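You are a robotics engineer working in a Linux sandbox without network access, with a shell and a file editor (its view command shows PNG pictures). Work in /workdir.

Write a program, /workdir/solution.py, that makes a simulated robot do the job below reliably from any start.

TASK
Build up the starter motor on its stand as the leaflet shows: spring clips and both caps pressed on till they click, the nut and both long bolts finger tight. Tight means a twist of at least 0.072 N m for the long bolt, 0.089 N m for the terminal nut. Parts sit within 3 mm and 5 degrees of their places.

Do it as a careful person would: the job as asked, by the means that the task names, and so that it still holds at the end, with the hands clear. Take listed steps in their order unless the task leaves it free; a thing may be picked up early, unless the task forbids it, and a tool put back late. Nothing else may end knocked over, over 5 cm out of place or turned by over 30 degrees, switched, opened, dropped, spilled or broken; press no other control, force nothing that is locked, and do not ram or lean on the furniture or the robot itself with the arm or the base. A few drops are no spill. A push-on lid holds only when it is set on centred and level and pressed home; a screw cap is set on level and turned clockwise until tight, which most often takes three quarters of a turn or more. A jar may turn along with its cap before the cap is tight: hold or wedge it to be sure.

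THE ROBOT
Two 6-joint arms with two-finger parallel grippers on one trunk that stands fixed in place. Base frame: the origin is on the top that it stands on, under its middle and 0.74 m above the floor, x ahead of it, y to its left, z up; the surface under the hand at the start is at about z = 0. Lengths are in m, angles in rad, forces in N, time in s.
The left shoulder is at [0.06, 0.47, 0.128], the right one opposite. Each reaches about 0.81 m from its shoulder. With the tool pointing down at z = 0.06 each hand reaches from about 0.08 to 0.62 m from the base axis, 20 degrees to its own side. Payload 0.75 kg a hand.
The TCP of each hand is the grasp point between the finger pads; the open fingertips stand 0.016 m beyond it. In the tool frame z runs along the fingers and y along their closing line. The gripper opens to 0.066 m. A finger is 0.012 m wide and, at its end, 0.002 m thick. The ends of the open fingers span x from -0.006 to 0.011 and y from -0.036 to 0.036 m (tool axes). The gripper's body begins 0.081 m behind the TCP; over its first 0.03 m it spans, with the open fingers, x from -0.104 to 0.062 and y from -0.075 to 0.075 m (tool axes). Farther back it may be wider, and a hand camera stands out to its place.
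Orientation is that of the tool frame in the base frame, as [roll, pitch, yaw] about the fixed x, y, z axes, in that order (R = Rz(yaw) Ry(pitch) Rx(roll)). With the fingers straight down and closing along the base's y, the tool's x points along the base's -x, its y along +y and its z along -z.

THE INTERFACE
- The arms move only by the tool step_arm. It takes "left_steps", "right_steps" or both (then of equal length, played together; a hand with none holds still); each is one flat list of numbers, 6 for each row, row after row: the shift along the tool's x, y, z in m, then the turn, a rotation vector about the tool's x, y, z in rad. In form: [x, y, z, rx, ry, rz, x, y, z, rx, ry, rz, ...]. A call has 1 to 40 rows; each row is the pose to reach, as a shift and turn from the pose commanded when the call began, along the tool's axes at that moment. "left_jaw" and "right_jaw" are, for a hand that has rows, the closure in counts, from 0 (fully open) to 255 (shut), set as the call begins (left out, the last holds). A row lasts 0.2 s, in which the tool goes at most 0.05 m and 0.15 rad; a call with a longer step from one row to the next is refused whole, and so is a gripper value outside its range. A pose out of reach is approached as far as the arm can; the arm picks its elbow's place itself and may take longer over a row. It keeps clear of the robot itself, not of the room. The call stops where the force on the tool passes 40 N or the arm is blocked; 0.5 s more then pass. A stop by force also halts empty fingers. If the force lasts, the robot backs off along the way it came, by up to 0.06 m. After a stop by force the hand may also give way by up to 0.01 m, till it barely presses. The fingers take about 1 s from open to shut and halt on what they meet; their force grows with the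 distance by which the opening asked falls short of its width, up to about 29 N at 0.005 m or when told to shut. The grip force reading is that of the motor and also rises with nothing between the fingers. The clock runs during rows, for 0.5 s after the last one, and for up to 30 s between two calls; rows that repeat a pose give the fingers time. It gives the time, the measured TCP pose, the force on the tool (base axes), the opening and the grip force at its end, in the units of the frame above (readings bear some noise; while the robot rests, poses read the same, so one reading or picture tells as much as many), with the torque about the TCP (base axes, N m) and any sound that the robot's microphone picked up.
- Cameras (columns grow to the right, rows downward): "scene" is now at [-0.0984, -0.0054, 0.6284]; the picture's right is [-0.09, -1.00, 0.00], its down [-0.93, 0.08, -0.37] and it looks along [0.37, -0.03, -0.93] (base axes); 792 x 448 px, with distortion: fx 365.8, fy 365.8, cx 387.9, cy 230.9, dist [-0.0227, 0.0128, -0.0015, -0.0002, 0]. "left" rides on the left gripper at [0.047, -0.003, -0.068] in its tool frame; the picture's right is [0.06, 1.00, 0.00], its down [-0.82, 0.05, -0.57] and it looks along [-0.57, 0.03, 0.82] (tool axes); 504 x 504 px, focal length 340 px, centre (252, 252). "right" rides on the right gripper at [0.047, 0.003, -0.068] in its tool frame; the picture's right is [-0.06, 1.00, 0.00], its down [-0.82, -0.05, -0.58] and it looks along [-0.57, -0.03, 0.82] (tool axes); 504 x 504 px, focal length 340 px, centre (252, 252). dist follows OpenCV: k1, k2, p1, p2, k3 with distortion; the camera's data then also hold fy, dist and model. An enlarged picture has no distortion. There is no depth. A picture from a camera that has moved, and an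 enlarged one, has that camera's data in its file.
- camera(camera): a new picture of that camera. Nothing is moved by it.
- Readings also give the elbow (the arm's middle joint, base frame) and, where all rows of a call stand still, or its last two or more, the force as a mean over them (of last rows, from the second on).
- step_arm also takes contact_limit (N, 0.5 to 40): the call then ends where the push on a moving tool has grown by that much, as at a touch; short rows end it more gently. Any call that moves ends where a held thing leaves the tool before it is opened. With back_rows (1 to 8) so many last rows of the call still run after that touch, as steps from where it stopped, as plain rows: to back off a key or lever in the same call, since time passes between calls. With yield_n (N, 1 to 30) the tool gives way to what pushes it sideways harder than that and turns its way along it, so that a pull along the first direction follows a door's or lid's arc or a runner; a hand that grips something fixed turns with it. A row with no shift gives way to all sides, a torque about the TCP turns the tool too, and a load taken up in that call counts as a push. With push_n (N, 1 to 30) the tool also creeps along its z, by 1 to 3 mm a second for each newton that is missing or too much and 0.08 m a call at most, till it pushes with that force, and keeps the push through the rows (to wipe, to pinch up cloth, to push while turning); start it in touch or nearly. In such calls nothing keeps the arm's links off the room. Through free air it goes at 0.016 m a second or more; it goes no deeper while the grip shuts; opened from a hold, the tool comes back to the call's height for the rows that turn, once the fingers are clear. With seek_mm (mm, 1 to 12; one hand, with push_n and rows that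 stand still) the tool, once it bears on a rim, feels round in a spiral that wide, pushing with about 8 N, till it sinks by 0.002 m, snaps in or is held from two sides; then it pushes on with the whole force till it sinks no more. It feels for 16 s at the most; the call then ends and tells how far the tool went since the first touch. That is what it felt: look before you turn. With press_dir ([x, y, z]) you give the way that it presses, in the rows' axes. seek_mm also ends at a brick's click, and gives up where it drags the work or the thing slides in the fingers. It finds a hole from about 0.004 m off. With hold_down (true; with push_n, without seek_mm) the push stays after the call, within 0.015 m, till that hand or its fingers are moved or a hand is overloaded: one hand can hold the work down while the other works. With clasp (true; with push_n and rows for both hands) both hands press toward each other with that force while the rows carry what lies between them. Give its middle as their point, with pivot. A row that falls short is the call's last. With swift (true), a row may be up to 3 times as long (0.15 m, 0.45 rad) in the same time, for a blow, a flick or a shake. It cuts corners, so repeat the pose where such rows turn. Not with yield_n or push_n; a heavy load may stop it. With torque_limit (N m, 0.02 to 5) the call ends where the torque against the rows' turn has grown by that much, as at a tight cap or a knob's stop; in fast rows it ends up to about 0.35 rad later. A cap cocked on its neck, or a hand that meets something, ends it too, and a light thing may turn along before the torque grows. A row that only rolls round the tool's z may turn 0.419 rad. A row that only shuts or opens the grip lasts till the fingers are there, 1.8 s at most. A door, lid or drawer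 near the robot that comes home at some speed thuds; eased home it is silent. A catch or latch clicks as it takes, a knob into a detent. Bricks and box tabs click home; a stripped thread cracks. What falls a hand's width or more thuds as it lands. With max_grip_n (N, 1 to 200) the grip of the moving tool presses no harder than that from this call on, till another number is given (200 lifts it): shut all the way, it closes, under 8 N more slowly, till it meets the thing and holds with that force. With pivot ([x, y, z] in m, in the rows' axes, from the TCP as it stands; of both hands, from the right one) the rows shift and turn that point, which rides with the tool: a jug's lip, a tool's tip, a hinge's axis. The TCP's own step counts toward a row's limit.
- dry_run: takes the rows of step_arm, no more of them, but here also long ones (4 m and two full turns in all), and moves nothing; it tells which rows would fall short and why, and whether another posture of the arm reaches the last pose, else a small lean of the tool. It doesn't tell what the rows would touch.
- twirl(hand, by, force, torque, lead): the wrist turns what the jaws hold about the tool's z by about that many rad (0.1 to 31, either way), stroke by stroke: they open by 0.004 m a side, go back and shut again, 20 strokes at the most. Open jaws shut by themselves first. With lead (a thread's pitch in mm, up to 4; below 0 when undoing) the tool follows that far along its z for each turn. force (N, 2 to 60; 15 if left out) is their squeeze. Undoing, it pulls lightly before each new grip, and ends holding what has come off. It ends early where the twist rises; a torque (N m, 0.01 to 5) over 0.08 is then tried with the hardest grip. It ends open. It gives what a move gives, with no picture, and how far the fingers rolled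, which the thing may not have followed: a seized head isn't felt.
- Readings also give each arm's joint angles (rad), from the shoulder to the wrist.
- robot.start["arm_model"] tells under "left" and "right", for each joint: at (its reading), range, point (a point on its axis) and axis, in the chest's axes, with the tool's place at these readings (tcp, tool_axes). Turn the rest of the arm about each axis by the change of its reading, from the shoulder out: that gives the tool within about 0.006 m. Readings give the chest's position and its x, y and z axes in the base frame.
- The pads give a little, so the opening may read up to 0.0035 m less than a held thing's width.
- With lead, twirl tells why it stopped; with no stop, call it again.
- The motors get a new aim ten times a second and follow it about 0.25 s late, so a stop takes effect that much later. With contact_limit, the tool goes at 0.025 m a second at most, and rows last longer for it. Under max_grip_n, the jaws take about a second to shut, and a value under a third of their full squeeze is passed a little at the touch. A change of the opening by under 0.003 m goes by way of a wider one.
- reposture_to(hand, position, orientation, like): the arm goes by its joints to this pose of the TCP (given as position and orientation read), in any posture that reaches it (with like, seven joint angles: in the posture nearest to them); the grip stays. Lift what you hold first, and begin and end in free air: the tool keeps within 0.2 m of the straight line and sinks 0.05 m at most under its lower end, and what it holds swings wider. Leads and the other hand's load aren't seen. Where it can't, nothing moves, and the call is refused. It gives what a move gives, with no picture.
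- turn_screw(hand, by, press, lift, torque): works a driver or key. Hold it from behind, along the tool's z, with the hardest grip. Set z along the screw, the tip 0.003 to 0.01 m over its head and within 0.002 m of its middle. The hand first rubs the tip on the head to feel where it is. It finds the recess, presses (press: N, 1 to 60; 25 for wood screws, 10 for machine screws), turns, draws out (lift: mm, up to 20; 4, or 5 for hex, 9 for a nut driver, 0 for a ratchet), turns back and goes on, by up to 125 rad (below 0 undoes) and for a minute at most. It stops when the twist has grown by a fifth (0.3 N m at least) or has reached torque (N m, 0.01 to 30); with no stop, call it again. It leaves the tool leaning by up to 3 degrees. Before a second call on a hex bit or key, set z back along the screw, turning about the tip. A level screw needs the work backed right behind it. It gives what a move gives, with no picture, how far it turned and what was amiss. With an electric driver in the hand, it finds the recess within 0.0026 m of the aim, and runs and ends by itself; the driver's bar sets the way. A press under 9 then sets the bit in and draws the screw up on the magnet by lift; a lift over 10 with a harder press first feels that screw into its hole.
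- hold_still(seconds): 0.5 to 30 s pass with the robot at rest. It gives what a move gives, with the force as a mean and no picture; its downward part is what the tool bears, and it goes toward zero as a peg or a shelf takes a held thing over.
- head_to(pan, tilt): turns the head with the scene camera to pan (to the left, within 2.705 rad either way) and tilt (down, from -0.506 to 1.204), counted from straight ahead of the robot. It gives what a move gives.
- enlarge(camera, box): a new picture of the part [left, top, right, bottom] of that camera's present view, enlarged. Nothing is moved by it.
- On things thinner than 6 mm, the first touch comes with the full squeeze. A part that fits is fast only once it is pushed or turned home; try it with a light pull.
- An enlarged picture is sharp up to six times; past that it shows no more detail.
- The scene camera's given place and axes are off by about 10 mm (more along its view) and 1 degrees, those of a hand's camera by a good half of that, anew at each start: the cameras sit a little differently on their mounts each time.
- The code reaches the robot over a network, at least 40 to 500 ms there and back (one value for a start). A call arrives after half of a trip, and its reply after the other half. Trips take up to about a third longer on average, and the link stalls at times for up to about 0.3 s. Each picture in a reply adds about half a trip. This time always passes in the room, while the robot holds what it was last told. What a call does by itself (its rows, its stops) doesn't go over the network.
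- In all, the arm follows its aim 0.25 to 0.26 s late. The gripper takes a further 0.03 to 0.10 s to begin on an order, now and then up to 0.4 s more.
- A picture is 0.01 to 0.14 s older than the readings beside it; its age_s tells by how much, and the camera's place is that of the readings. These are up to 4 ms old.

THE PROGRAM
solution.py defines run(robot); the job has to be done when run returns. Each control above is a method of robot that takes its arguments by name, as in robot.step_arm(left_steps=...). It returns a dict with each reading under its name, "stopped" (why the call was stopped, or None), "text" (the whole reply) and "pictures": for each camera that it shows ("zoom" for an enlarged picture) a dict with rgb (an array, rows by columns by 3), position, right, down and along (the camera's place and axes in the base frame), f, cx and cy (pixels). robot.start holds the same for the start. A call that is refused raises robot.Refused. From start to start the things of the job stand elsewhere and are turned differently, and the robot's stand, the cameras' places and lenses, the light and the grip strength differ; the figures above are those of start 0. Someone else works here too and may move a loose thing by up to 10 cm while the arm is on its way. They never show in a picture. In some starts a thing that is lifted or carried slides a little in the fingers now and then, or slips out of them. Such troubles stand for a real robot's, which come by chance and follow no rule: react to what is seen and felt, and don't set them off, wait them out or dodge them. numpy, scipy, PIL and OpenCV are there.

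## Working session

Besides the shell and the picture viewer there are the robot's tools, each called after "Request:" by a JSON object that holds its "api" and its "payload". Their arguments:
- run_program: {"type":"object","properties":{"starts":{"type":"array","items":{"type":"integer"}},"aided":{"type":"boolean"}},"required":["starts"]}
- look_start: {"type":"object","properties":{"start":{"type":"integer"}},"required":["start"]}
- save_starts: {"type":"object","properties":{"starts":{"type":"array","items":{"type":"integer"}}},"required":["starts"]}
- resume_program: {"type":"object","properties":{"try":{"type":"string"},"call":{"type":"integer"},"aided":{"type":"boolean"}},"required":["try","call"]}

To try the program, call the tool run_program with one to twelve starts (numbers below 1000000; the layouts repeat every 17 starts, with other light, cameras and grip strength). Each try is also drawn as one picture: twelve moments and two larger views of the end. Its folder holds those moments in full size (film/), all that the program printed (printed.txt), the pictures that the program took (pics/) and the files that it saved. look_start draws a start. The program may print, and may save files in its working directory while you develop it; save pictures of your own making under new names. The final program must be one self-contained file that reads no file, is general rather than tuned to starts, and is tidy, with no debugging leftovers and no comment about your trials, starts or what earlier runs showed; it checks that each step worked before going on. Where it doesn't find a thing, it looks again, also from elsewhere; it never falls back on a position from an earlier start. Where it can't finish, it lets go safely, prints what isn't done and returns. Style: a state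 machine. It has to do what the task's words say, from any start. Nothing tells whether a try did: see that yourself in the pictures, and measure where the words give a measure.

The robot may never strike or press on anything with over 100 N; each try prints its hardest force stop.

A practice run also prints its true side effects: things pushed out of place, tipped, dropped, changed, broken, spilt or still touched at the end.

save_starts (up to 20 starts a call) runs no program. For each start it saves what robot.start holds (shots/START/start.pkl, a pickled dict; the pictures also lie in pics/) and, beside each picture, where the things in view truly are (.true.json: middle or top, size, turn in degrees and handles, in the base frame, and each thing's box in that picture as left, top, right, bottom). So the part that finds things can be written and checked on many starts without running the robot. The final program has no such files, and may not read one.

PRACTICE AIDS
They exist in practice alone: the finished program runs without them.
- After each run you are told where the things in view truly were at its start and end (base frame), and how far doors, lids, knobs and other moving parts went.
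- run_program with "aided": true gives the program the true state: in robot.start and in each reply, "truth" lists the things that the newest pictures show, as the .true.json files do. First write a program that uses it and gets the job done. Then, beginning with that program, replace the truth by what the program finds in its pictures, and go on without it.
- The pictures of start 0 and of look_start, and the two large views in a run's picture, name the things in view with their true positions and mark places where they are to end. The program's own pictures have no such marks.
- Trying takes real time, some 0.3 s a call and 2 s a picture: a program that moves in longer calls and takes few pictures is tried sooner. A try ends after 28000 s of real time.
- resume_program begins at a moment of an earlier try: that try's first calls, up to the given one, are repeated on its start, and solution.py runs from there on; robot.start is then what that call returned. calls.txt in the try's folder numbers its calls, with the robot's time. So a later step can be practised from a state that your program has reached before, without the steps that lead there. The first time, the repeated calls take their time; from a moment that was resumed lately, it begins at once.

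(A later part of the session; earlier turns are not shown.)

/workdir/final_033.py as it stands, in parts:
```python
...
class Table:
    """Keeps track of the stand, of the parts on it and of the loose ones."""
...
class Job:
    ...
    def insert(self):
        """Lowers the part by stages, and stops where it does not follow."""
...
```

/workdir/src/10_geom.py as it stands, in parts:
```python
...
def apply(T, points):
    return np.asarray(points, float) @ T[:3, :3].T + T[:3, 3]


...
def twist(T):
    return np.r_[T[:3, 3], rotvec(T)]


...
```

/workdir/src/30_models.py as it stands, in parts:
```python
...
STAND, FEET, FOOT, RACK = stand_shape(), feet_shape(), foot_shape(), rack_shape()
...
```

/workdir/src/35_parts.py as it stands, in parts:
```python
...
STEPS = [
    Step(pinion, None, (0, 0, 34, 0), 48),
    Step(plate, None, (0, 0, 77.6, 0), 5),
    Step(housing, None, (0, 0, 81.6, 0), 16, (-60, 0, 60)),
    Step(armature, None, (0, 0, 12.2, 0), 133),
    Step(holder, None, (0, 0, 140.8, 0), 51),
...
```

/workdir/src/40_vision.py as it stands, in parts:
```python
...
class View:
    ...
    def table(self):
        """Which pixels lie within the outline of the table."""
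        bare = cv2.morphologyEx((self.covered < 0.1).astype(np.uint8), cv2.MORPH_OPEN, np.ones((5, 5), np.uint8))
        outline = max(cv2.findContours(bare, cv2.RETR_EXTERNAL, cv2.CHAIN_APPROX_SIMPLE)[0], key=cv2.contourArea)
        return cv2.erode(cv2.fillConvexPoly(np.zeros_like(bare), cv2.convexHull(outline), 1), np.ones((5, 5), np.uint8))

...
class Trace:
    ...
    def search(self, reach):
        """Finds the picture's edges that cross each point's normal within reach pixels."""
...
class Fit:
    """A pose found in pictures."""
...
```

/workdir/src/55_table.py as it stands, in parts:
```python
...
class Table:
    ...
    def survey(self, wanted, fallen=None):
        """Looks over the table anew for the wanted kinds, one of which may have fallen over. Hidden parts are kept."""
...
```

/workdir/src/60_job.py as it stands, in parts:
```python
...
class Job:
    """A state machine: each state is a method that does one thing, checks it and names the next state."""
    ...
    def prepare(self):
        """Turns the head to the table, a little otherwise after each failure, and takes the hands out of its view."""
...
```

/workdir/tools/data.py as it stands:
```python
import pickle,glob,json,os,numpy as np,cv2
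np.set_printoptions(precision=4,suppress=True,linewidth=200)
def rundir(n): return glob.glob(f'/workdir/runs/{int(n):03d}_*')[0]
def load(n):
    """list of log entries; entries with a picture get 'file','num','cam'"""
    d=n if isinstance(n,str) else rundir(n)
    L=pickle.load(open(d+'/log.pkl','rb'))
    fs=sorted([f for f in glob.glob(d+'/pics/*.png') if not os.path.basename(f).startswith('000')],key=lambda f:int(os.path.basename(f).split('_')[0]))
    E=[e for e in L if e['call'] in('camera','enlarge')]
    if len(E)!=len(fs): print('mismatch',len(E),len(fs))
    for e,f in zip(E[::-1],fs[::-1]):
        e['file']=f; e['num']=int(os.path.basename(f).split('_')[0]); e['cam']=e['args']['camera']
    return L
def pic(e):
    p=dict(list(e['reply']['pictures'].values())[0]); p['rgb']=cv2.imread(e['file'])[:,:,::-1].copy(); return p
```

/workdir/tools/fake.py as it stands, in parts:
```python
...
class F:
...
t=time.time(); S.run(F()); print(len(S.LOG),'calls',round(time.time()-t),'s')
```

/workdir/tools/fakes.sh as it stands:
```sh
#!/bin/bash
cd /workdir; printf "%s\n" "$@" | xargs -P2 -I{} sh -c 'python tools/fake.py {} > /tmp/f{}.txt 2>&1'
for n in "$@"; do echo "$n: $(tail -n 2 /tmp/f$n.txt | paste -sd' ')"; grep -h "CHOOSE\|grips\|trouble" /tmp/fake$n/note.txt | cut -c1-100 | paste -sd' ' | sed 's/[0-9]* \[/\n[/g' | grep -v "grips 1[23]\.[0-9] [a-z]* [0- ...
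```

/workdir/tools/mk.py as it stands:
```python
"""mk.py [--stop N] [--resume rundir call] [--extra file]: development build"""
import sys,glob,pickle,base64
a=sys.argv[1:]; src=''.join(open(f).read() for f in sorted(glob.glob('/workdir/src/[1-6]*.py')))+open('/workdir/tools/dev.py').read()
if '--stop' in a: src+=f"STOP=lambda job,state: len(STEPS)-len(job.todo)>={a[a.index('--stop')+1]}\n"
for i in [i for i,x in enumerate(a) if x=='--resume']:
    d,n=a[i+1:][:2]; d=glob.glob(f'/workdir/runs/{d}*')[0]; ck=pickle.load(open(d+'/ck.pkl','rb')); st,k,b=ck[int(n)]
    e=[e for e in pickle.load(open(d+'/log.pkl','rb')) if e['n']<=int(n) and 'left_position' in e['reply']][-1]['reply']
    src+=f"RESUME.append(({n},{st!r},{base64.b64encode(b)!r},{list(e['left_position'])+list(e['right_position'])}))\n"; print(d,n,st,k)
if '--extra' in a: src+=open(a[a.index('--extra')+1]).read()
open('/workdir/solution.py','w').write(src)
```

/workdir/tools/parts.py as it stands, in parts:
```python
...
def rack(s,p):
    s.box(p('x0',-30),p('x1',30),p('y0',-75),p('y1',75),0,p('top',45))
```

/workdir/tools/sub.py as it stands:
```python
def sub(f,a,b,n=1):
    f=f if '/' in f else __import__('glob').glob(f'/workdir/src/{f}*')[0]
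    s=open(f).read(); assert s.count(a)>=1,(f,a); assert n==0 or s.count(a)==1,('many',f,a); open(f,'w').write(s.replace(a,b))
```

```bash
cd /workdir; ls /tmp/bash_jobs.1000/32d0ff379f69; pgrep -af moved.py; cat /tmp/m1.txt /tmp/m2.txt | cut -c1-150
```

```text
pid
rc
stderr
stdout
waiter
1 brush [  26. -355.] 72 foot 120 ok pl ap(-4) gr se ex pl ap(13) gr si br
1 brush [ 165. -132.] 88 foot 354 ok pl ap(-2) gr se ex pl ap(13) gr si br
1 spring clip [  64. -349.] 72 foot 121 ok pl ap(2) gr se ex pl ap(13) gr si br
1 brush holder [108. 367.] 6 foot 131 ok pl ap(1) gr se ex pl ap(13) gr si br
1 brush [ 171. -430.] 72 foot 118 ok pl ap(-34) gr se ex pl ap(13) gr si br
1 spring clip [  45. -341.] 72 foot 130 ok pl ap(3) gr se ex pl ap(13) gr si br
1 brush holder [150. 403.] 6 foot 125 ok pl ap(4) gr se ex pl ap(13) gr si br
1 brush [ 207. -354.] 134 foot 187 ok pl ap(2) gr se ex pl ap(13) gr si br
1 brush [ 193. -414.] 72 foot 144 ok pl ap(-5) gr se ex pl ap(13) gr si br
1 spring clip [ 198. -314.] 72 foot 208 ok pl ap(5) gr se ex pl ap(13) gr si br
1 spring clip [  36. -357.] 72 foot 116 ok pl ap(-8) gr se ex pl ap(13) gr si br
1 brush [  97. -324.] 134 foot 151 ok pl ap(3) gr se ex pl ap(13) gr si br
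1 brush [ 159. -164.] 105 foot 322 ok pl ap(1) gr se ex pl ap(13) gr si br
1 brush [ 172. -346.] 72 foot 167 ok pl ap(7) gr se ex pl ap(13) gr si br
1 brush [  85. -334.] 134 foot 138 ok pl ap(1) gr se ex pl ap(13) gr si br
bad 0
3 spring clip [ 141. -385.] 104 foot 117 ok pl ap(-19) gr se ex pl ap(13) gr si br
3 spring clip [  94. -106.] 78 foot 365 ok pl ap(7) gr se ex pl ap(13) gr si br
3 brush [-23. -74.] 114 foot 405 ok pl ap(2) gr se ex pl ap(13) gr si br
3 brush [ 145. -370.] 87 foot 132 ok pl ap(-0) gr se ex pl ap(13) gr si br
3 brush [ 122. -345.] 78 foot 140 ok pl ap(5) gr se ex pl ap(13) gr si br
3 spring clip [ 157. -175.] 78 foot 310 ok pl ap(7) gr se ex pl ap(13) gr si br
3 brush [ 196. -340.] 78 foot 188 ok pl ap(-7) gr se ex pl ap(13) gr si br
3 spring clip [ 121. -359.] 104 foot 127 ok pl ap(2) gr se ex pl ap(13) gr si br
3 brush [ 180. -326.] 87 foot 187 ok pl ap(3) gr se ex pl ap(13) gr si br
3 spring clip [ 106. -347.] 122 foot 132 ok pl ap(2) gr se ex pl ap(13) gr si br
3 spring clip [ 156. -143.] 78 foot 341 ok pl ap(3) gr se ex pl ap(13) gr si br
bad 0
9 brush [ 294. -122.] 134 foot 419 LOOP pl ap(7) gr se ex pl ap(7) gr se ex pl ap(7) gr se
9 spring clip [185. -92.] 93 foot 398 LOOP pl ap(7) gr se ex pl ap(7) gr se ex pl ap(7) gr se
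9 brush [ 163. -236.] 79 foot 256 LOOP pl ap(7) gr se ex pl ap(7) gr se ex pl ap(7) gr se
9 centre plate [229. 244.] -4 foot 282 LOOP pl ap(7) gr se ex pl ap(7) gr se ex pl ap(7) gr se
Traceback (most recent call last):
  File "/workdir/tools/moved.py", line 15, in <module>
    c=[p for p in t.loose if p.kind is s.kind]; p=c[rng.integers(len(c))]; t.forget(p); t.put(p,t.seat(s)); t.fitted[job.todo.pop(0)]=p
                                                    ~~~~~~~~~~~~^^^^^^^^
  File "numpy/random/_generator.pyx", line 677, in numpy.random._generator.Generator.integers
  File "numpy/random/_bounded_integers.pyx", line 1334, in numpy.random._bounded_integers._rand_int64
ValueError: high <= 0
13 brush [  86. -337.] 90 foot 136 ok pl ap(-1) gr se ex pl ap(13) gr si br
13 brush [ 118. -345.] 90 foot 138 ok pl ap(3) gr se ex pl ap(13) gr si br
13 spring clip [   7. -353.] 88 foot 128 ok pl ap(2) gr se ex pl ap(13) gr si br
13 brush [ 115. -342.] 103 foot 139 ok pl ap(3) gr se ex pl ap(13) gr si br
13 brush [ 114. -343.] 103 foot 138 ok pl ap(3) gr se ex pl ap(13) gr si br
13 spring clip [ 179. -283.] 61 foot 222 ok pl ap(7) gr se ex pl ap(13) gr si br
13 spring clip [  30. -343.] 88 foot 131 ok pl ap(-1) gr se ex pl ap(13) gr si br
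13 spring clip [  15. -341.] 88 foot 137 ok pl ap(5) gr se ex pl ap(13) gr si br
13 brush [  74. -349.] 68 foot 122 ok pl ap(-0) gr se ex pl ap(13) gr si br
13 spring clip [ 180. -461.] 61 foot 120 ok pl ap(-2) gr se ex pl ap(13) gr si br
13 spring clip [ 200. -275.] 94 foot 240 ok pl ap(6) gr se ex pl ap(13) gr si br
13 brush [ 122. -364.] 68 foot 122 ok pl ap(-8) gr se ex pl ap(13) gr si br
13 brush [ 118. -354.] 90 foot 130 ok pl ap(2) gr se ex pl ap(13) gr si br
13 brush [ 129. -352.] 68 foot 137 ok pl ap(3) gr se ex pl ap(13) gr si br
13 brush [ 118. -344.] 103 foot 139 ok pl ap(3) gr se ex pl ap(13) gr si br
13 brush [ 110. -345.] 90 foot 135 ok pl ap(3) gr se ex pl ap(13) gr si br
13 brush [ 195. -245.] 90 foot 262 ok pl ap(7) gr se ex pl ap(13) gr si br
13 spring clip [  83. -356.] 61 foot 116 ok pl ap(-10) gr se ex pl ap(13) gr si br
bad 0
2 spring clip [  39. -253.] 98 foot 218 ok pl ap(7) gr se ex pl ap(13) gr si br
2 spring clip [  89. -335.] 93 foot 138 ok pl ap(4) gr se ex pl ap(13) gr si br
2 brush [ 215. -195.] 64 foot 316 ok pl ap(6) gr se ex pl ap(13) gr si br
2 brush [ 235. -189.] 120 foot 331 ok pl ap(5) gr se ex pl ap(13) gr si br
2 brush holder [123. 368.] 0 foot 135 ok pl ap(4) gr se ex pl ap(13) gr si br
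2 spring clip [ 166. -120.] 77 foot 366 ok pl ap(-2) gr se ex pl ap(13) gr si br
2 brush holder [ 94. 353.] 0 foot 139 ok pl ap(3) gr se ex pl ap(13) gr si br
2 spring clip [ 132. -135.] 77 foot 343 ok pl ap(5) gr se ex pl ap(13) gr si br
2 spring clip [ 184. -137.] 98 foot 355 ok pl ap(-2) gr se ex pl ap(13) gr si br
bad 0
5 end cover [115. 367.] 1 foot 116 ok pl ap(-6) gr se ex pl ap(13) gr si br
5 red cap [  28. -358.] -1 foot 117 TROUBLE the red cap is out of reach pl
5 brush [ 203. -316.] 119 foot 210 ok pl ap(-1) gr se ex pl ap(13) gr si br
5 red cap [ -10. -375.] -1 foot 118 ok pl ap(-5) gr se ex pl ap(13) gr si br
5 red cap [  44. -354.] -1 foot 117 ok pl ap(-6) gr se ex pl ap(13) gr si br
5 brush [  -7. -196.] 117 foot 282 ok pl ap(7) gr se ex pl ap(13) gr si br
5 brush holder [172. 414.] 5 foot 135 ok pl ap(0) gr se ex pl ap(13) gr si br
5 spring clip [ 18. -70.] 126 foot 402 ok pl ap(3) gr se ex pl ap(13) gr si br
5 spring clip [ 41. -88.] 126 foot 383 ok pl ap(5) gr se ex pl ap(13) gr si br
bad 1
7 brush [ 329. -223.] 112 foot 365 ok pl ap(7) gr se ex pl ap(13) gr si br
7 brush [ 317. -230.] 112 foot 352 ok pl ap(5) gr se ex pl ap(13) gr si br
7 spring clip [ 131. -350.] 82 foot 140 ok pl ap(5) gr se ex pl ap(13) gr si br
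7 brush [ 196. -368.] 64 foot 170 ok pl ap(3) gr se ex pl ap(13) gr si br
7 spring clip [ 288. -391.] 116 foot 241 ok pl ap(5) gr se ex pl ap(13) gr si br
7 brush [ 211. -320.] 64 foot 213 ok pl ap(-3) gr se ex pl ap(13) gr si br
7 brush [ 138. -355.] 64 foot 139 ok pl ap(5) gr se ex pl ap(13) gr si br
7 brush holder [153. 401.] 5 foot 128 ok pl ap(5) gr se ex pl ap(13) gr si br
7 spring clip [ 61. -30.] 93 foot 440 ok pl ap(-8) gr se ex pl ap(13) gr si br
bad 0
11 spring clip [ 220. -134.] 46 foot 372 ok pl ap(3) gr se ex pl ap(13) gr si br
11 red cap [ 127. -373.] 0 foot 118 ok pl ap(-3) gr se ex pl ap(13) gr si br
11 brush [ 116. -134.] 70 foot 340 ok pl ap(3) gr se ex pl ap(13) gr si br
11 brush [ 188. -153.] 70 foot 342 ok pl ap(1) gr se ex pl ap(13) gr si br
11 brush [ 117. -344.] 81 foot 138 ok pl ap(5) gr se ex pl ap(13) gr si br
11 brush holder [170. 422.] -1 foot 128 ok pl ap(3) gr se ex pl ap(13) gr si br
11 brush [ 259. -124.] 70 foot 399 ok pl ap(-0) gr se ex pl ap(13) gr si br
11 brush holder [118. 369.] -1 foot 132 ok pl ap(3) gr se ex pl ap(13) gr si br
11 spring clip [  59. -335.] 82 foot 135 ok pl ap(5) gr se ex pl ap(13) gr si br
bad 0
```

```bash
cd /workdir && cat > /tmp/l9.py <<'EOF'
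import sys
src=open('/workdir/tools/fake.py').read().rsplit('t=time.time()',1)[0]; exec(src)
f=F(); job=JOB=S.Job(f); job.prepare(); job.survey(); t=job.table
print(len(f.pics),[p['rgb'].shape for p in f.pics[:3]],S.twist(t.stand).round(2))
print([(p.kind.name,p.T[:2,3].round().tolist()) for p in t.loose])
EOF
python /tmp/l9.py 9; python tools/surv.py 011_start9 | cut -c1-300; head -5 runs/011_start9/calls.txt
```

```text
s/011_start9 miss ['long bolt'] err (np.float64(34.8), 'spring clip') weak [(1.12, 'spring clip'), (1.26, 'end cover')] false [(1.2, 'centre plate', []), (1.11, 'end cover', [])]
1 1.2 s head_to
2 2.8 s step_arm
3 4.8 s step_arm
4 4.8 s camera
5 5.0 s enlargeTraceback (most recent call last):
  File "/tmp/l9.py", line 3, in <module>
    f=F(); job=JOB=S.Job(f); job.prepare(); job.survey(); t=job.table
                             ~~~~~~~~~~~^^
  File "/workdir/solution.py", line 1742, in prepare
    hand.park()
    ~~~~~~~~~^^
  File "/workdir/solution.py", line 1494, in park
    self.travel(self.parking, rest=0)
    ~~~~~~~~~~~^^^^^^^^^^^^^^^^^^^^^^
  File "/workdir/solution.py", line 1198, in travel
    self.follow(self.route(end, jaw or 0), rest, jaw)
    ~~~~~~~~~~~^^^^^^^^^^^^^^^^^^^^^^^^^^^^^^^^^^^^^^
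  File "/workdir/solution.py", line 1173, in follow
    log("follow", self, start, path, push, rest, last != start)
    ~~~^^^^^^^^^^^^^^^^^^^^^^^^^^^^^^^^^^^^^^^^^^^^^^^^^^^^^^^^
  File "/workdir/solution.py", line 2229, in log
    start,path,push,rest,moved=a; SERVO.append(dict(n=LOG[-1]['n'],side=who.side,start=start,path=np.array(path),push=push,rest=rest,moved=moved,heading=who.heading.copy(),q=who.q.copy(),qc=who.solve(who.command,who.q),load=who.loads(who.q),part=who.part.kind.name if who.part else None,rise=who.chain(who.q)[2][2],trim=who.trim.copy()))
                                                      ~~~^^^^
IndexError: list index out of range
```

```bash
cd /workdir && cat > /tmp/l9.py <<'EOF'
import sys; sys.path.insert(0,'/workdir/tools'); sys.path.insert(0,'/workdir')
from data import *
import final_033 as S
class R:
    def __init__(s,d): s.pics=[pic(e) for e in load(d) if 'file' in e and e['cam']=='scene'][:3]; s.k=0
    def camera(s,camera,name='scene'): s.k+=1; return dict(pictures={name:s.pics[(s.k-1)%3]})
    def enlarge(s,camera,box): return s.camera(camera,'zoom')
real=S.locate
def locate(v,shape,*a,**k):
    f=real(v,shape,*a,**k)
    if shape in(S.STAND,S.FEET): print('stand' if shape is S.STAND else 'feet',round(f.score,2),f.count,S.twist(f.T).round(2))
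    return f
S.locate=locate
r=R('/workdir/runs/011_start9'); t=S.Table(r); t.survey([s.kind for s in S.STEPS]); print(S.twist(t.stand),len(t.loose))
cv2.imwrite('/tmp/a.png',np.vstack([p['rgb'][:,:,::-1] for p in r.pics[:2]]))
EOF
python /tmp/l9.py
```

```text
stand 0.71 1836 [186.84  -1.54   0.19   0.    -0.01   0.01]
stand 0.72 1838 [186.77  -1.57   0.25   0.    -0.01   0.01]
stand 0.72 1836 [186.66  -1.56   0.44   0.    -0.01   0.  ]
stand 0.72 1832 [185.85  -1.52   1.38   0.    -0.01   0.  ]
stand 0.66 135 [522.88  49.33 -63.46   0.03   0.     0.28]
stand 0.67 136 [521.16  49.06 -62.17  -0.01   0.01   0.25]
stand 0.61 128 [470.6   39.15   2.88   0.02   0.01   0.28]
stand 0.77 35 [493.38 -41.5   28.51  -0.02   0.01   0.25]
feet 0.36 348 [-10.29 -22.66  -1.72   0.01  -0.    -0.  ]
[505.1269 -17.556    0.       0.       0.       0.2479] 19
```

View /tmp/a.png

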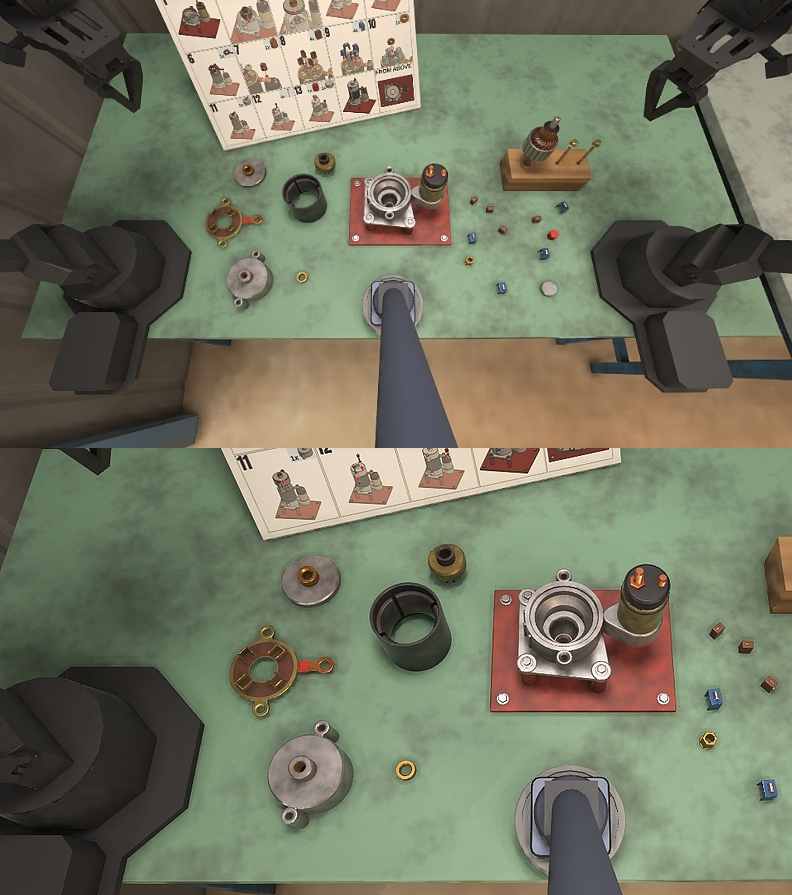

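```bash
cd /workdir && cat > /tmp/e.py <<'EOF'
import sys
sys.path.insert(0,'/workdir/tools')
from sub import sub
sub('40','''    doubt: np.ndarray = None    # and its covariance
''','''    doubt: np.ndarray = None    # and its covariance

    def weight(self):
        """How much speaks for it beside a fit elsewhere; a few edges show by chance."""
        return (self.score - 0.2) * np.sqrt(self.count)
''')
sub('55',"""        fit = max(fits, key=lambda fit: fit.score, default=None)
        if fit is None or fit.score < 0.45:""","""        fit = max(fits, key=Fit.weight, default=None)
        if fit is None or fit.score < 0.45 or fit.count < 500:""")
sub('55',"""        fit = max(fits, key=lambda fit: fit.score, default=None)
        if fit and fit.score > 0.25:""","""        fit = max(fits, key=Fit.weight, default=None)
        if fit and fit.score > 0.25:""")
sub('60',"""        if self.table.rack is None or not self.todo:
            return None if spent else self.prepare if self.todo else self.finish
""","""        if not self.todo:
            return None if spent else self.finish
        if not self.table.fitted and not any(hand.calibrated for hand in self.hands.values()):
            return None if spent else self.prepare
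""")
EOF
python /tmp/e.py; cat > tools/surv2.py <<'EOF'
"""first survey of stored runs: surv2.py part parts"""
import sys; sys.path.insert(0,'/workdir/tools')
from lib import *
import json,re
log=lambda *a:None
def P(f):
    p=json.load(open(f[:-4]+'.json')); p['rgb']=cv2.imread(f)[:,:,::-1].copy(); return p
class R:
    def __init__(s,fs): s.pics=[P(f) for f in fs]; s.k=0
    def camera(s,camera,name='scene'): s.k+=1; return dict(pictures={name:s.pics[(s.k-1)%3]})
    def enlarge(s,camera,box): return s.camera(camera,'zoom')
real=locate; F={}
def locate(v,shape,*a,**k):
    f=real(v,shape,*a,**k)
    if shape in(STAND,FEET,RACK): F.setdefault(shape,[]).append(f)
    return f
seen={}
for d in sorted(glob.glob('/workdir/runs/0*')):
    fs=sorted(f for f in glob.glob(d+'/pics/0[01]*.png') if re.search(r'(?<!000)_(scene|zoom)',f))[:3]
    if len(fs)==3 and 'scene' in fs[0] and 'zoom' in fs[2] and int(os.path.basename(d)[:3])>=11: seen[int(re.search(r'start(\d+)',d)[1])]=(d,fs)
for n in sorted(seen)[int(sys.argv[1])::int(sys.argv[2])]:
    d,fs=seen[n]; F.clear(); t=Table(R(fs))
    try: t.survey([s.kind for s in STEPS])
    except Trouble as e: print(d[-12:],'TROUBLE',e); continue
    miss=[s.kind for s in STEPS]; [miss.remove(p.kind) for p in t.loose]
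    th=json.load(open(f'/workdir/shots/{n%17}/pics/000_scene.true.json'))['things']
    err=[(round(float(min(np.linalg.norm(np.array(x['centre'][:2])*1e3-apply(p.T,(0,-18.5*(p.kind is holder),0))[:2]) for p in t.loose if p.kind.name in x['name'])),1),x['name']) for x in th if any(p.kind.name in x['name'] for p in t.loose)]
    print(os.path.basename(d),twist(t.stand)[[0,1]].round(1),t.rack[:2,3].round(),'leaflet' in t.room.things,'feet %.2f'%F[FEET][0].score,'rack',[(round(f.score,2),f.count) for f in F[RACK]],[k.name for k in miss],max(err),flush=True)
EOF
(timeout 560 python tools/surv2.py 0 2 > /tmp/s0.txt 2>&1 &  timeout 560 python tools/surv2.py 1 2 > /tmp/s1.txt 2>&1; wait); cat /tmp/s0.txt /tmp/s1.txt | cut -c1-170
```

```text
Traceback (most recent call last):
  File "/workdir/tools/surv2.py", line 28, in <module>
    print(os.path.basename(d),twist(t.stand)[[0,1]].round(1),t.rack[:2,3].round(),'leaflet' in t.room.things,'feet %.2f'%F[FEET][0].score,'rack',[(round(f.score,2),f.coun
                                                                                                                         ~^^^^^^
KeyError: <lib.Shape object at 0x7f85003cbb50>
Traceback (most recent call last):
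  File "/workdir/tools/surv2.py", line 28, in <module>
    print(os.path.basename(d),twist(t.stand)[[0,1]].round(1),t.rack[:2,3].round(),'leaflet' in t.room.things,'feet %.2f'%F[FEET][0].score,'rack',[(round(f.score,2),f.coun
                                                                                                                         ~^^^^^^
KeyError: <lib.Shape object at 0x7f9a7adf7e50>
```

```bash
cd /workdir && sed -i 's/^seen={}/import lib; lib.locate=locate; seen={}/' tools/surv2.py && (timeout 560 python tools/surv2.py 0 2 > /tmp/s0.txt 2>&1 &  timeout 560 python tools/surv2.py 1 2 > /tmp/s1.txt 2>&1; wait); cat /tmp/s0.txt /tmp/s1.txt | cut -c1-150
```

```text
015_start0 [185.9   5.1] [ 259. -294.] True feet 0.71 rack [(0.73, 261), (0.27, 223), (0.63, 95)] [] (3.5, 'small armature')
015_start2 [185.1   5.3] [ 260. -294.] True feet 0.64 rack [(0.7, 261), (0.24, 223), (0.51, 137)] [] (3.0, 'small armature')
011_start5 [186.    5.1] [ 260. -294.] True feet 0.65 rack [(0.74, 261), (0.24, 223), (0.51, 26)] [] (4.0, 'small armature')
011_start9 [185.5   5.1] [ 259. -294.] True feet 0.66 rack [(0.74, 261), (0.3, 223), (0.22, 261)] [] (4.0, 'small armature')
022_start12 [185.6   5.1] [ 259. -294.] True feet 0.70 rack [(0.73, 261), (0.25, 223), (0.41, 204)] [] (3.3, 'small armature')
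022_start16 [185.6   5. ] [ 259. -294.] True feet 0.70 rack [(0.72, 261), (0.32, 223), (0.52, 84)] [] (3.4, 'small armature')
025_start18 [185.2   5.2] [ 259. -294.] True feet 0.64 rack [(0.7, 261), (0.3, 223), (0.22, 103)] [] (2.6, 'small armature')
020_start23 [183.8   8.6] [ 257. -291.] True feet 0.49 rack [(0.7, 261), (0.28, 223), (0.13, 261)] [] (5.8, 'spring clip')
025_start29 [185.2   5.1] [ 260. -294.] True feet 0.64 rack [(0.72, 261), (0.25, 223), (0.39, 224)] [] (3.4, 'small armature')
025_start33 [185.    5.2] [ 259. -294.] True feet 0.60 rack [(0.69, 261), (0.26, 223), (0.23, 261)] [] (2.8, 'small armature')
028_start46 [185.3   5.2] [ 259. -294.] True feet 0.65 rack [(0.74, 261), (0.27, 223), (0.47, 166)] [] (3.5, 'small armature')
028_start50 [185.    5.3] [ 260. -294.] True feet 0.65 rack [(0.71, 261), (0.36, 223), (0.51, 95)] [] (3.2, 'small armature')
029_start63 [185.8   5.2] [ 259. -294.] True feet 0.69 rack [(0.73, 261), (0.31, 223), (0.39, 196)] [] (3.3, 'small armature')
030_start67 [184.8   5.3] [ 259. -294.] True feet 0.64 rack [(0.71, 261), (0.27, 223), (0.46, 163)] [] (2.8, 'small armature')
030_start71 [185.5   5. ] [ 259. -294.] True feet 0.64 rack [(0.72, 261), (0.27, 223), (0.43, 149)] [] (3.3, 'small armature')
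030_start75 [185.5   5. ] [ 260. -294.] True feet 0.69 rack [(0.71, 261), (0.29, 223), (0.46, 168)] [] (3.7, 'small armature')
030_start78 [184.5   5.3] [ 260. -294.] True feet 0.65 rack [(0.71, 261), (0.27, 223), (0.37, 181)] [] (2.7, 'small armature')
031_start82 [185.7   5.1] [ 259. -294.] True feet 0.68 rack [(0.74, 261), (0.3, 223), (0.36, 261)] [] (3.5, 'small armature')
031_start85 [185.5   5.2] [ 260. -294.] True feet 0.65 rack [(0.72, 261), (0.31, 223), (0.42, 208)] [] (3.7, 'small armature')
031_start87 [185.4   5. ] [ 259. -294.] True feet 0.66 rack [(0.75, 261), (0.28, 223), (0.41, 203)] [] (3.2, 'small armature')
031_start89 [184.9   5. ] [ 259. -294.] True feet 0.66 rack [(0.71, 261), (0.25, 223), (0.46, 153)] [] (2.6, 'small armature')
031_start91 [185.8   5.1] [ 259. -294.] True feet 0.68 rack [(0.75, 261), (0.29, 223), (0.19, 261)] [] (3.6, 'small armature')
031_start93 [185.4   5.2] [ 260. -294.] True feet 0.69 rack [(0.72, 261), (0.3, 223), (0.41, 125)] [] (3.4, 'small armature')
032_start95 [185.6   5.2] [ 259. -294.] True feet 0.67 rack [(0.74, 261), (0.31, 223), (0.41, 166)] [] (3.4, 'small armature')
032_start97 [185.4   5.2] [ 259. -294.] True feet 0.63 rack [(0.71, 261), (0.27, 223), (0.15, 261)] [] (2.9, 'small armature')
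032_start101 [185.1   5.4] [ 259. -294.] True feet 0.64 rack [(0.74, 261), (0.26, 223), (0.45, 108)] [] (3.1, 'small armature')
032_start107 [185.5   5.2] [ 260. -294.] True feet 0.63 rack [(0.71, 261), (0.28, 223), (0.45, 93)] [] (3.5, 'small armature')
033_start109 [185.5   5.1] [ 259. -294.] True feet 0.66 rack [(0.73, 261), (0.29, 223), (0.47, 158)] ['spring clip'] (161.2, 'spring clip')
033_start111 [185.4   5. ] [ 259. -294.] True feet 0.69 rack [(0.73, 261), (0.35, 223), (0.18, 103)] [] (3.4, 'small armature')
033_start113 [185.3   5.2] [ 259. -294.] True feet 0.64 rack [(0.71, 261), (0.27, 223), (0.5, 152)] [] (3.1, 'small armature')
033_start115 [186.2   5.1] [ 260. -294.] True feet 0.70 rack [(0.73, 261), (0.3, 223), (0.64, 100)] [] (3.9, 'small armature')
033_start117 [185.6   5. ] [ 259. -294.] True feet 0.69 rack [(0.74, 261), (0.32, 223), (0.38, 161)] [] (3.0, 'small armature')
033_start119 [185.6   5.2] [ 259. -294.] True feet 0.67 rack [(0.73, 261), (0.34, 223), (0.4, 132)] [] (3.3, 'small armature')
022a_start1 [185.3   5.1] [ 260. -294.] True feet 0.65 rack [(0.69, 261), (0.29, 223), (0.42, 163)] [] (2.8, 'small armature')
015_start3 [185.7   5.1] [ 259. -294.] True feet 0.65 rack [(0.73, 261), (0.3, 223), (0.68, 79)] [] (3.4, 'small armature')
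011_start7 [186.3   4.9] [ 260. -295.] True feet 0.66 rack [(0.72, 261), (0.28, 223), (0.14, 261)] [] (4.9, 'small armature')
011_start11 [185.7   5.1] [ 260. -294.] True feet 0.65 rack [(0.7, 261), (0.29, 223), (0.19, 261)] [] (4.5, 'small armature')
022_start13 [184.8   5.1] [ 260. -294.] True feet 0.67 rack [(0.71, 261), (0.27, 223), (0.51, 138)] [] (3.1, 'small armature')
020_start17 [185.7   5.2] [ 259. -294.] True feet 0.69 rack [(0.75, 261), (0.26, 261), (0.43, 137)] [] (3.5, 'small armature')
020_start21 [185.6   5. ] [ 259. -294.] True feet 0.67 rack [(0.73, 261), (0.28, 223), (0.24, 261)] [] (2.9, 'small armature')
020_start25 [185.6   5.2] [ 260. -294.] True feet 0.65 rack [(0.7, 261), (0.33, 223), (0.42, 154)] [] (3.5, 'small armature')
025_start30 [185.3   5.1] [ 259. -294.] True feet 0.66 rack [(0.71, 261), (0.31, 223), (0.4, 109)] [] (3.2, 'small armature')
028_start35 [184.9   5.2] [ 260. -294.] True feet 0.63 rack [(0.7, 261), (0.35, 223), (0.38, 181)] [] (2.6, 'small armature')
028_start47 [184.8   5.2] [ 259. -294.] True feet 0.61 rack [(0.68, 261), (0.27, 223), (0.43, 103)] [] (2.7, 'small armature')
029_start52 [185.8   5.6] [ 259. -294.] True feet 0.66 rack [(0.75, 261), (0.27, 223), (0.46, 173)] [] (3.2, 'small armature')
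029_start64 [184.9   5.3] [ 260. -294.] True feet 0.61 rack [(0.69, 261), (0.31, 223), (0.47, 157)] [] (3.4, 'small armature')
030_start70 [185.3   5.3] [ 259. -294.] True feet 0.62 rack [(0.74, 261), (0.34, 223), (0.44, 180)] [] (3.2, 'small armature')
030_start73 [185.5   5.1] [ 260. -294.] True feet 0.64 rack [(0.7, 261), (0.26, 223), (0.44, 141)] [] (3.7, 'small armature')
030_start77 [185.7   5. ] [ 259. -294.] True feet 0.68 rack [(0.74, 261), (0.27, 223), (0.23, 261)] [] (3.5, 'small armature')
030_start79 [185.5   5.1] [ 259. -294.] True feet 0.67 rack [(0.73, 261), (0.31, 223), (0.55, 95)] [] (3.6, 'small armature')
032_start83 [185.4   5.1] [ 259. -294.] True feet 0.67 rack [(0.74, 261), (0.27, 223), (0.36, 183)] [] (3.1, 'small armature')
032_start86 [185.4   5.2] [ 260. -294.] True feet 0.65 rack [(0.7, 261), (0.35, 223), (0.41, 186)] [] (2.9, 'small armature')
032_start88 [185.4   5.2] [ 259. -294.] True feet 0.66 rack [(0.73, 261), (0.32, 223), (0.45, 171)] [] (3.3, 'small armature')
031_start90 [185.7   5. ] [ 260. -294.] True feet 0.65 rack [(0.73, 261), (0.26, 223), (0.46, 99)] [] (3.3, 'small armature')
032_start92 [185.5   5.1] [ 259. -294.] True feet 0.70 rack [(0.73, 261), (0.27, 223), (0.47, 159)] [] (3.5, 'small armature')
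032_start94 [185.2   5.2] [ 260. -294.] True feet 0.64 rack [(0.71, 261), (0.27, 223), (0.16, 261)] [] (3.6, 'small armature')
032_start96 [185.2   5.3] [ 260. -294.] True feet 0.65 rack [(0.71, 261), (0.28, 223), (0.24, 72)] [] (3.2, 'small armature')
032_start98 [185.5   5.4] [ 260. -294.] True feet 0.64 rack [(0.72, 261), (0.25, 223), (0.48, 161)] [] (3.2, 'small armature')
032_start104 [185.2   5.1] [ 260. -294.] True feet 0.69 rack [(0.71, 261), (0.32, 223), (0.37, 129)] [] (3.3, 'small armature')
033_start108 [185.    5.2] [ 260. -294.] True feet 0.66 rack [(0.72, 261), (0.31, 223), (0.21, 261)] [] (3.1, 'small armature')
033_start110 [185.4   5.2] [ 260. -294.] True feet 0.66 rack [(0.74, 261), (0.27, 223), (0.41, 111)] [] (3.5, 'small armature')
033_start112 [184.2   8.7] [ 256. -291.] True feet 0.50 rack [(0.73, 261), (0.28, 223), (0.23, 110)] [] (5.3, 'copper brush')
033_start114 [185.1   5.3] [ 259. -294.] True feet 0.66 rack [(0.72, 261), (0.33, 223), (0.34, 223)] [] (3.1, 'small armature')
033_start116 [185.5   5.1] [ 259. -294.] True feet 0.69 rack [(0.73, 261), (0.29, 223), (0.33, 223)] [] (3.3, 'small armature')
033_start118 [185.    5.3] [ 260. -294.] True feet 0.62 rack [(0.69, 261), (0.27, 223), (0.19, 261)] [] (3.4, 'small armature')
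```

```bash
cd /workdir && cat > /tmp/e.py <<'EOF'
import sys
sys.path.insert(0,'/workdir/tools')
from sub import sub
sub('55',"if fit and fit.score > 0.25:","if fit and fit.score > 0.5 and fit.count > 150:")
EOF
python /tmp/e.py; grep -n -B3 -A3 "reposture" runs/033_start118/calls.txt | sed -n 8,40p | cut -c1-200; ls runs/033_start118/pics/*scene.png; tail -3 runs/033_start118/calls.txt
```

```text
--
148-148 245.9 s step_arm
149-149 246.1 s camera
150-150 248.9 s step_arm
151:151 249.8 s reposture_to
152-152 251.2 s step_arm
153-153 253.4 s step_arm
154-154 255.0 s step_arm
--
270-270 463.3 s step_arm
271-271 464.6 s step_arm
272-272 467.3 s step_arm
273:273 468.2 s reposture_to
274-274 469.4 s step_arm
275-275 470.5 s step_arm
276-276 471.6 s step_arm
--
822-822 1392.2 s step_arm
823-823 1393.6 s step_arm
824-824 1398.4 s step_arm
825:825 1399.3 s reposture_to
826-826 1400.4 s step_arm
827-827 1401.6 s step_arm
828-828 1402.7 s step_arm
--
911-911 1558.0 s step_arm
912-912 1559.4 s step_arm
913-913 1565.0 s step_arm
914:914 1565.9 s reposture_to
915-915 1567.0 s step_arm
916-916 1568.2 s step_arm
917-917 1569.3 s step_arm
runs/033_start118/pics/000_scene.png
runs/033_start118/pics/007_scene.png
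runs/033_start118/pics/1016_scene.png
runs/033_start118/pics/185_scene.png
980 1676.2 s step_arm
981 1676.4 s camera
982 1680.5 s step_arm
```

View /workdir/runs/033_start118/film.png

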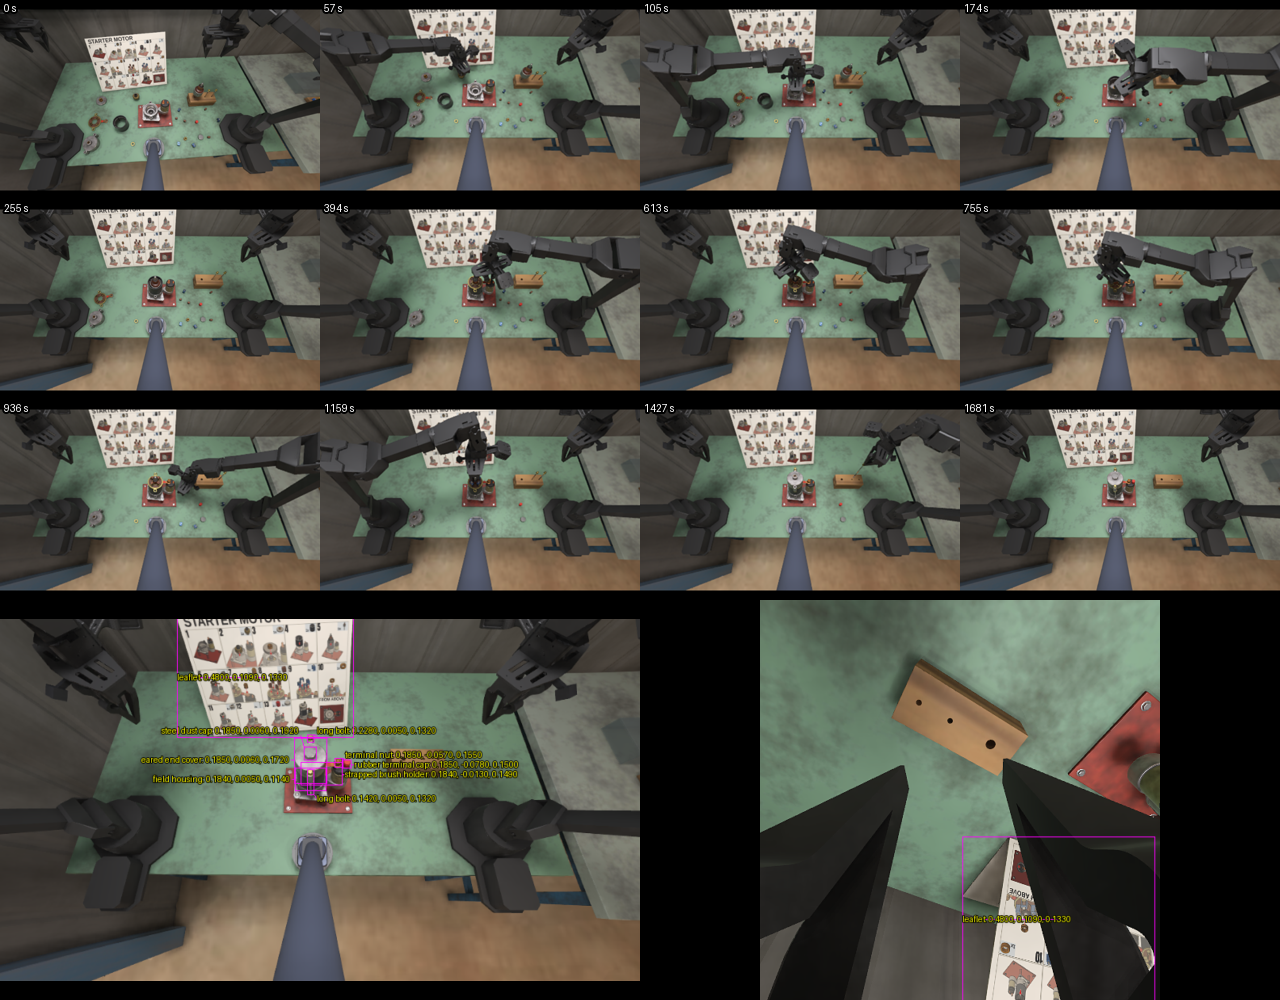

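```bash
cd /workdir && for r in runs/031_* runs/032_*; do echo -n "${r:5}: "; awk '/CHOOSE brush holder/{f=1} /CHOOSE terminal/{f=0} f' $r/note.txt | grep -E "lowered|grasped|held HOLDER" | head -4 | sed 's/ ±.*//; s/  */ /g; s/\[ /[/g' | cut -d' ' -f2- | tr '\n' '|'; echo; done; grep -l "left the tool\|no longer in the hand" runs/02[5-9]*/printed.txt runs/03*/printed.txt | while read f; do d=$(dirname $f); [ -f $d/note.txt ] && echo "$d $(grep -E "CHOOSE|trouble.*(left the tool|no longer)" $d/note.txt | grep -B1 trouble | grep -v '^--' | sed 's/.*CHOOSE//; s/.*stopped in \(row [0-9]*\).*/\1/; s/.*trouble//' | tr '\n' '|')"; done
```

```text
031_start82: lowered [-0.3 0.2 -0.2]|grasped 56.6|held HOLDER 0.69 431 [-0.5 0.4 0.3 0.3 -0.1 0.1]|held HOLDER 0.61 432 [-0. 0.1 0.1 0.1 -0. 0. ]|
031_start83: lowered [-0.2 1. -1.1]|grasped 56.8|held HOLDER 0.61 432 [0.1 0.1 -0.2 0.3 -0.3 0.2]|held HOLDER 0.56 435 [-0.4 0.4 -3.4 1.4 1.4 -0.2]|
031_start85: lowered [-0.2 -0. 0.4]|grasped 56.9|held HOLDER 0.66 431 [0.3 -0.4 -0.1 0. -0.2 0.1]|held HOLDER 0.59 431 [-0.1 0.1 0. 0. 0.1 -0.1]|
031_start87: lowered [0. -0.4 -0.6]|grasped 56.6|held HOLDER 0.65 426 [0.6 -0.5 0.3 0.2 0.2 0.1]|held HOLDER 0.6 425 [-0. -0. -0.1 -0.1 -0.1 -0.1]|
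031_start89: lowered [-1.3 -0.6 -0.3]|grasped 56.9|held HOLDER 0.64 424 [-0.5 0.4 0.3 -0. -0.3 0.3]|held HOLDER 0.56 425 [0. 0. -0.1 -0.1 -0.1 -0. ]|
031_start90: lowered [0.8 -0.7 0.9]|grasped 56.7|held HOLDER 0.67 437 [0.3 -0.1 0.1 0.1 -0.1 0.1]|held HOLDER 0.6 437 [-0. 0. -0. 0. -0. 0.]|
031_start91: lowered [1. -1.2 1. ]|grasped 56.6|held HOLDER 0.69 422 [0.4 -0.1 0.2 -0.1 -0.2 0.2]|held HOLDER 0.6 421 [0. 0. -0.1 0. -0.1 0. ]|
031_start93: lowered [-0.2 0.2 0.3]|grasped 57.0|held HOLDER 0.66 425 [-0.3 0.3 0.1 0.2 -0.4 0.2]|held HOLDER 0.61 425 [-0. 0.1 -0. -0. -0.1 0. ]|
032_start101: lowered [-0. 0.9 -0.4]|grasped 56.6|held HOLDER 0.64 425 [0.1 -0.1 0.7 0.2 -0.1 0.1]|held HOLDER 0.56 425 [0. 0. -0.2 -0. -0. -0.1]|
032_start104: lowered [0.1 -0.1 0.2]|grasped 56.6|held HOLDER 0.65 420 [0.4 -0.1 0.2 0.1 -0. 0.1]|held HOLDER 0.58 422 [-0.3 0.3 -1.3 1.4 1.4 0. ]|
032_start107: lowered [-0.1 0.1 -0.2]|grasped 56.8|held HOLDER 0.55 431 [0.1 -0.2 0.7 0.3 0.2 0.2]|held HOLDER 0.49 431 [-0. 0. -0.2 0. 0. -0.1]|
032_start83: lowered [0.6 0.3 0.3]|grasped 56.7|held HOLDER 0.64 429 [0.2 -0.2 0. 0.2 -0.4 0.1]|held HOLDER 0.59 428 [-0.1 0. -0.1 0.1 0.3 -0. ]|
032_start86: lowered [-0.5 0.1 -0.6]|grasped 56.7|held HOLDER 0.67 421 [0.3 -0.1 -0.1 0.1 -0.3 0.2]|held HOLDER 0.61 421 [-0. 0. -0.1 -0. 0. -0. ]|
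032_start88: lowered [-0.5 0.3 0.4]|grasped 56.4|held HOLDER 0.66 419 [0.7 -0.5 -0.2 -0.1 -0.3 -0.4]|held HOLDER 0.58 420 [0. 0. -0.2 0.2 0.1 -0. ]|
032_start92: lowered [-0.6 -0.7 -0.1]|grasped 56.6|held HOLDER 0.7 426 [0.2 0. -0.1 0.1 -0.1 0.3]|held HOLDER 0.6 426 [-0. 0. -0. 0. 0.1 -0.1]|
032_start94: lowered [-0.6 -1.1 -0.8]|grasped 56.6|held HOLDER 0.64 428 [0.3 -0.3 0.3 0.1 0.1 0.1]|held HOLDER 0.57 428 [-0.1 0.1 -0.1 0.1 -0.1 -0.1]|
032_start95: lowered [-0.1 0.4 0.6]|grasped 56.9|held HOLDER 0.67 429 [0.3 -0.3 0.1 0.2 -0.1 0.2]|held HOLDER 0.59 430 [-0.1 0.1 -0.2 0.1 0.1 -0. ]|
032_start96: lowered [0.1 -1.1 -0.7]|grasped 56.6|held HOLDER 0.64 421 [-0.3 0.2 0.4 0.3 0.1 0.2]|held HOLDER 0.56 421 [-0. 0. -0. -0. -0. -0.1]|
032_start97: lowered [-0.2 0.9 -1. ]|grasped 56.7|lowered [-0.3 -0.3 0. ]|grasped 56.6|
032_start98: lowered [-0.2 0.4 -0.8]|grasped 57.0|held HOLDER 0.65 420 [0.2 -0.1 0.3 0.1 -0.3 0.2]|held HOLDER 0.6 420 [-0. 0. -0. 0. 0. -0.]|
runs/025_start33  field housing|row 8|
runs/030_start67  long bolt|row 1|
runs/030_start71  long bolt|row 1|
runs/030_start75  long bolt|row 1|
runs/030_start78  long bolt|row 1|
runs/030_start79  long bolt|row 1|
runs/031_start83  thrust collar|row 11|
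runs/032_start83  long bolt|row 8|
runs/032_start97  brush holder|row 5|
runs/032_start98  terminal nut|row 4|
```

```bash
cd /workdir
python tools/mk.py && bash tools/fakes.sh 9 5
```

```text
9: The motor is built up. 643 calls 65 s
[427s] CHOOSE brush 262   grips 11.3 right 0.0 28 True 
5: The motor is built up. 642 calls 65 s
[222s] CHOOSE terminal nut 155   grips 5.9 right 22.9 33 True 
[436s] CHOOSE brush 264   grips 11.0 right 0.0 28 True 
[675s] CHOOSE end cover 418   grips 11.5 left 11.5 42 True 
```

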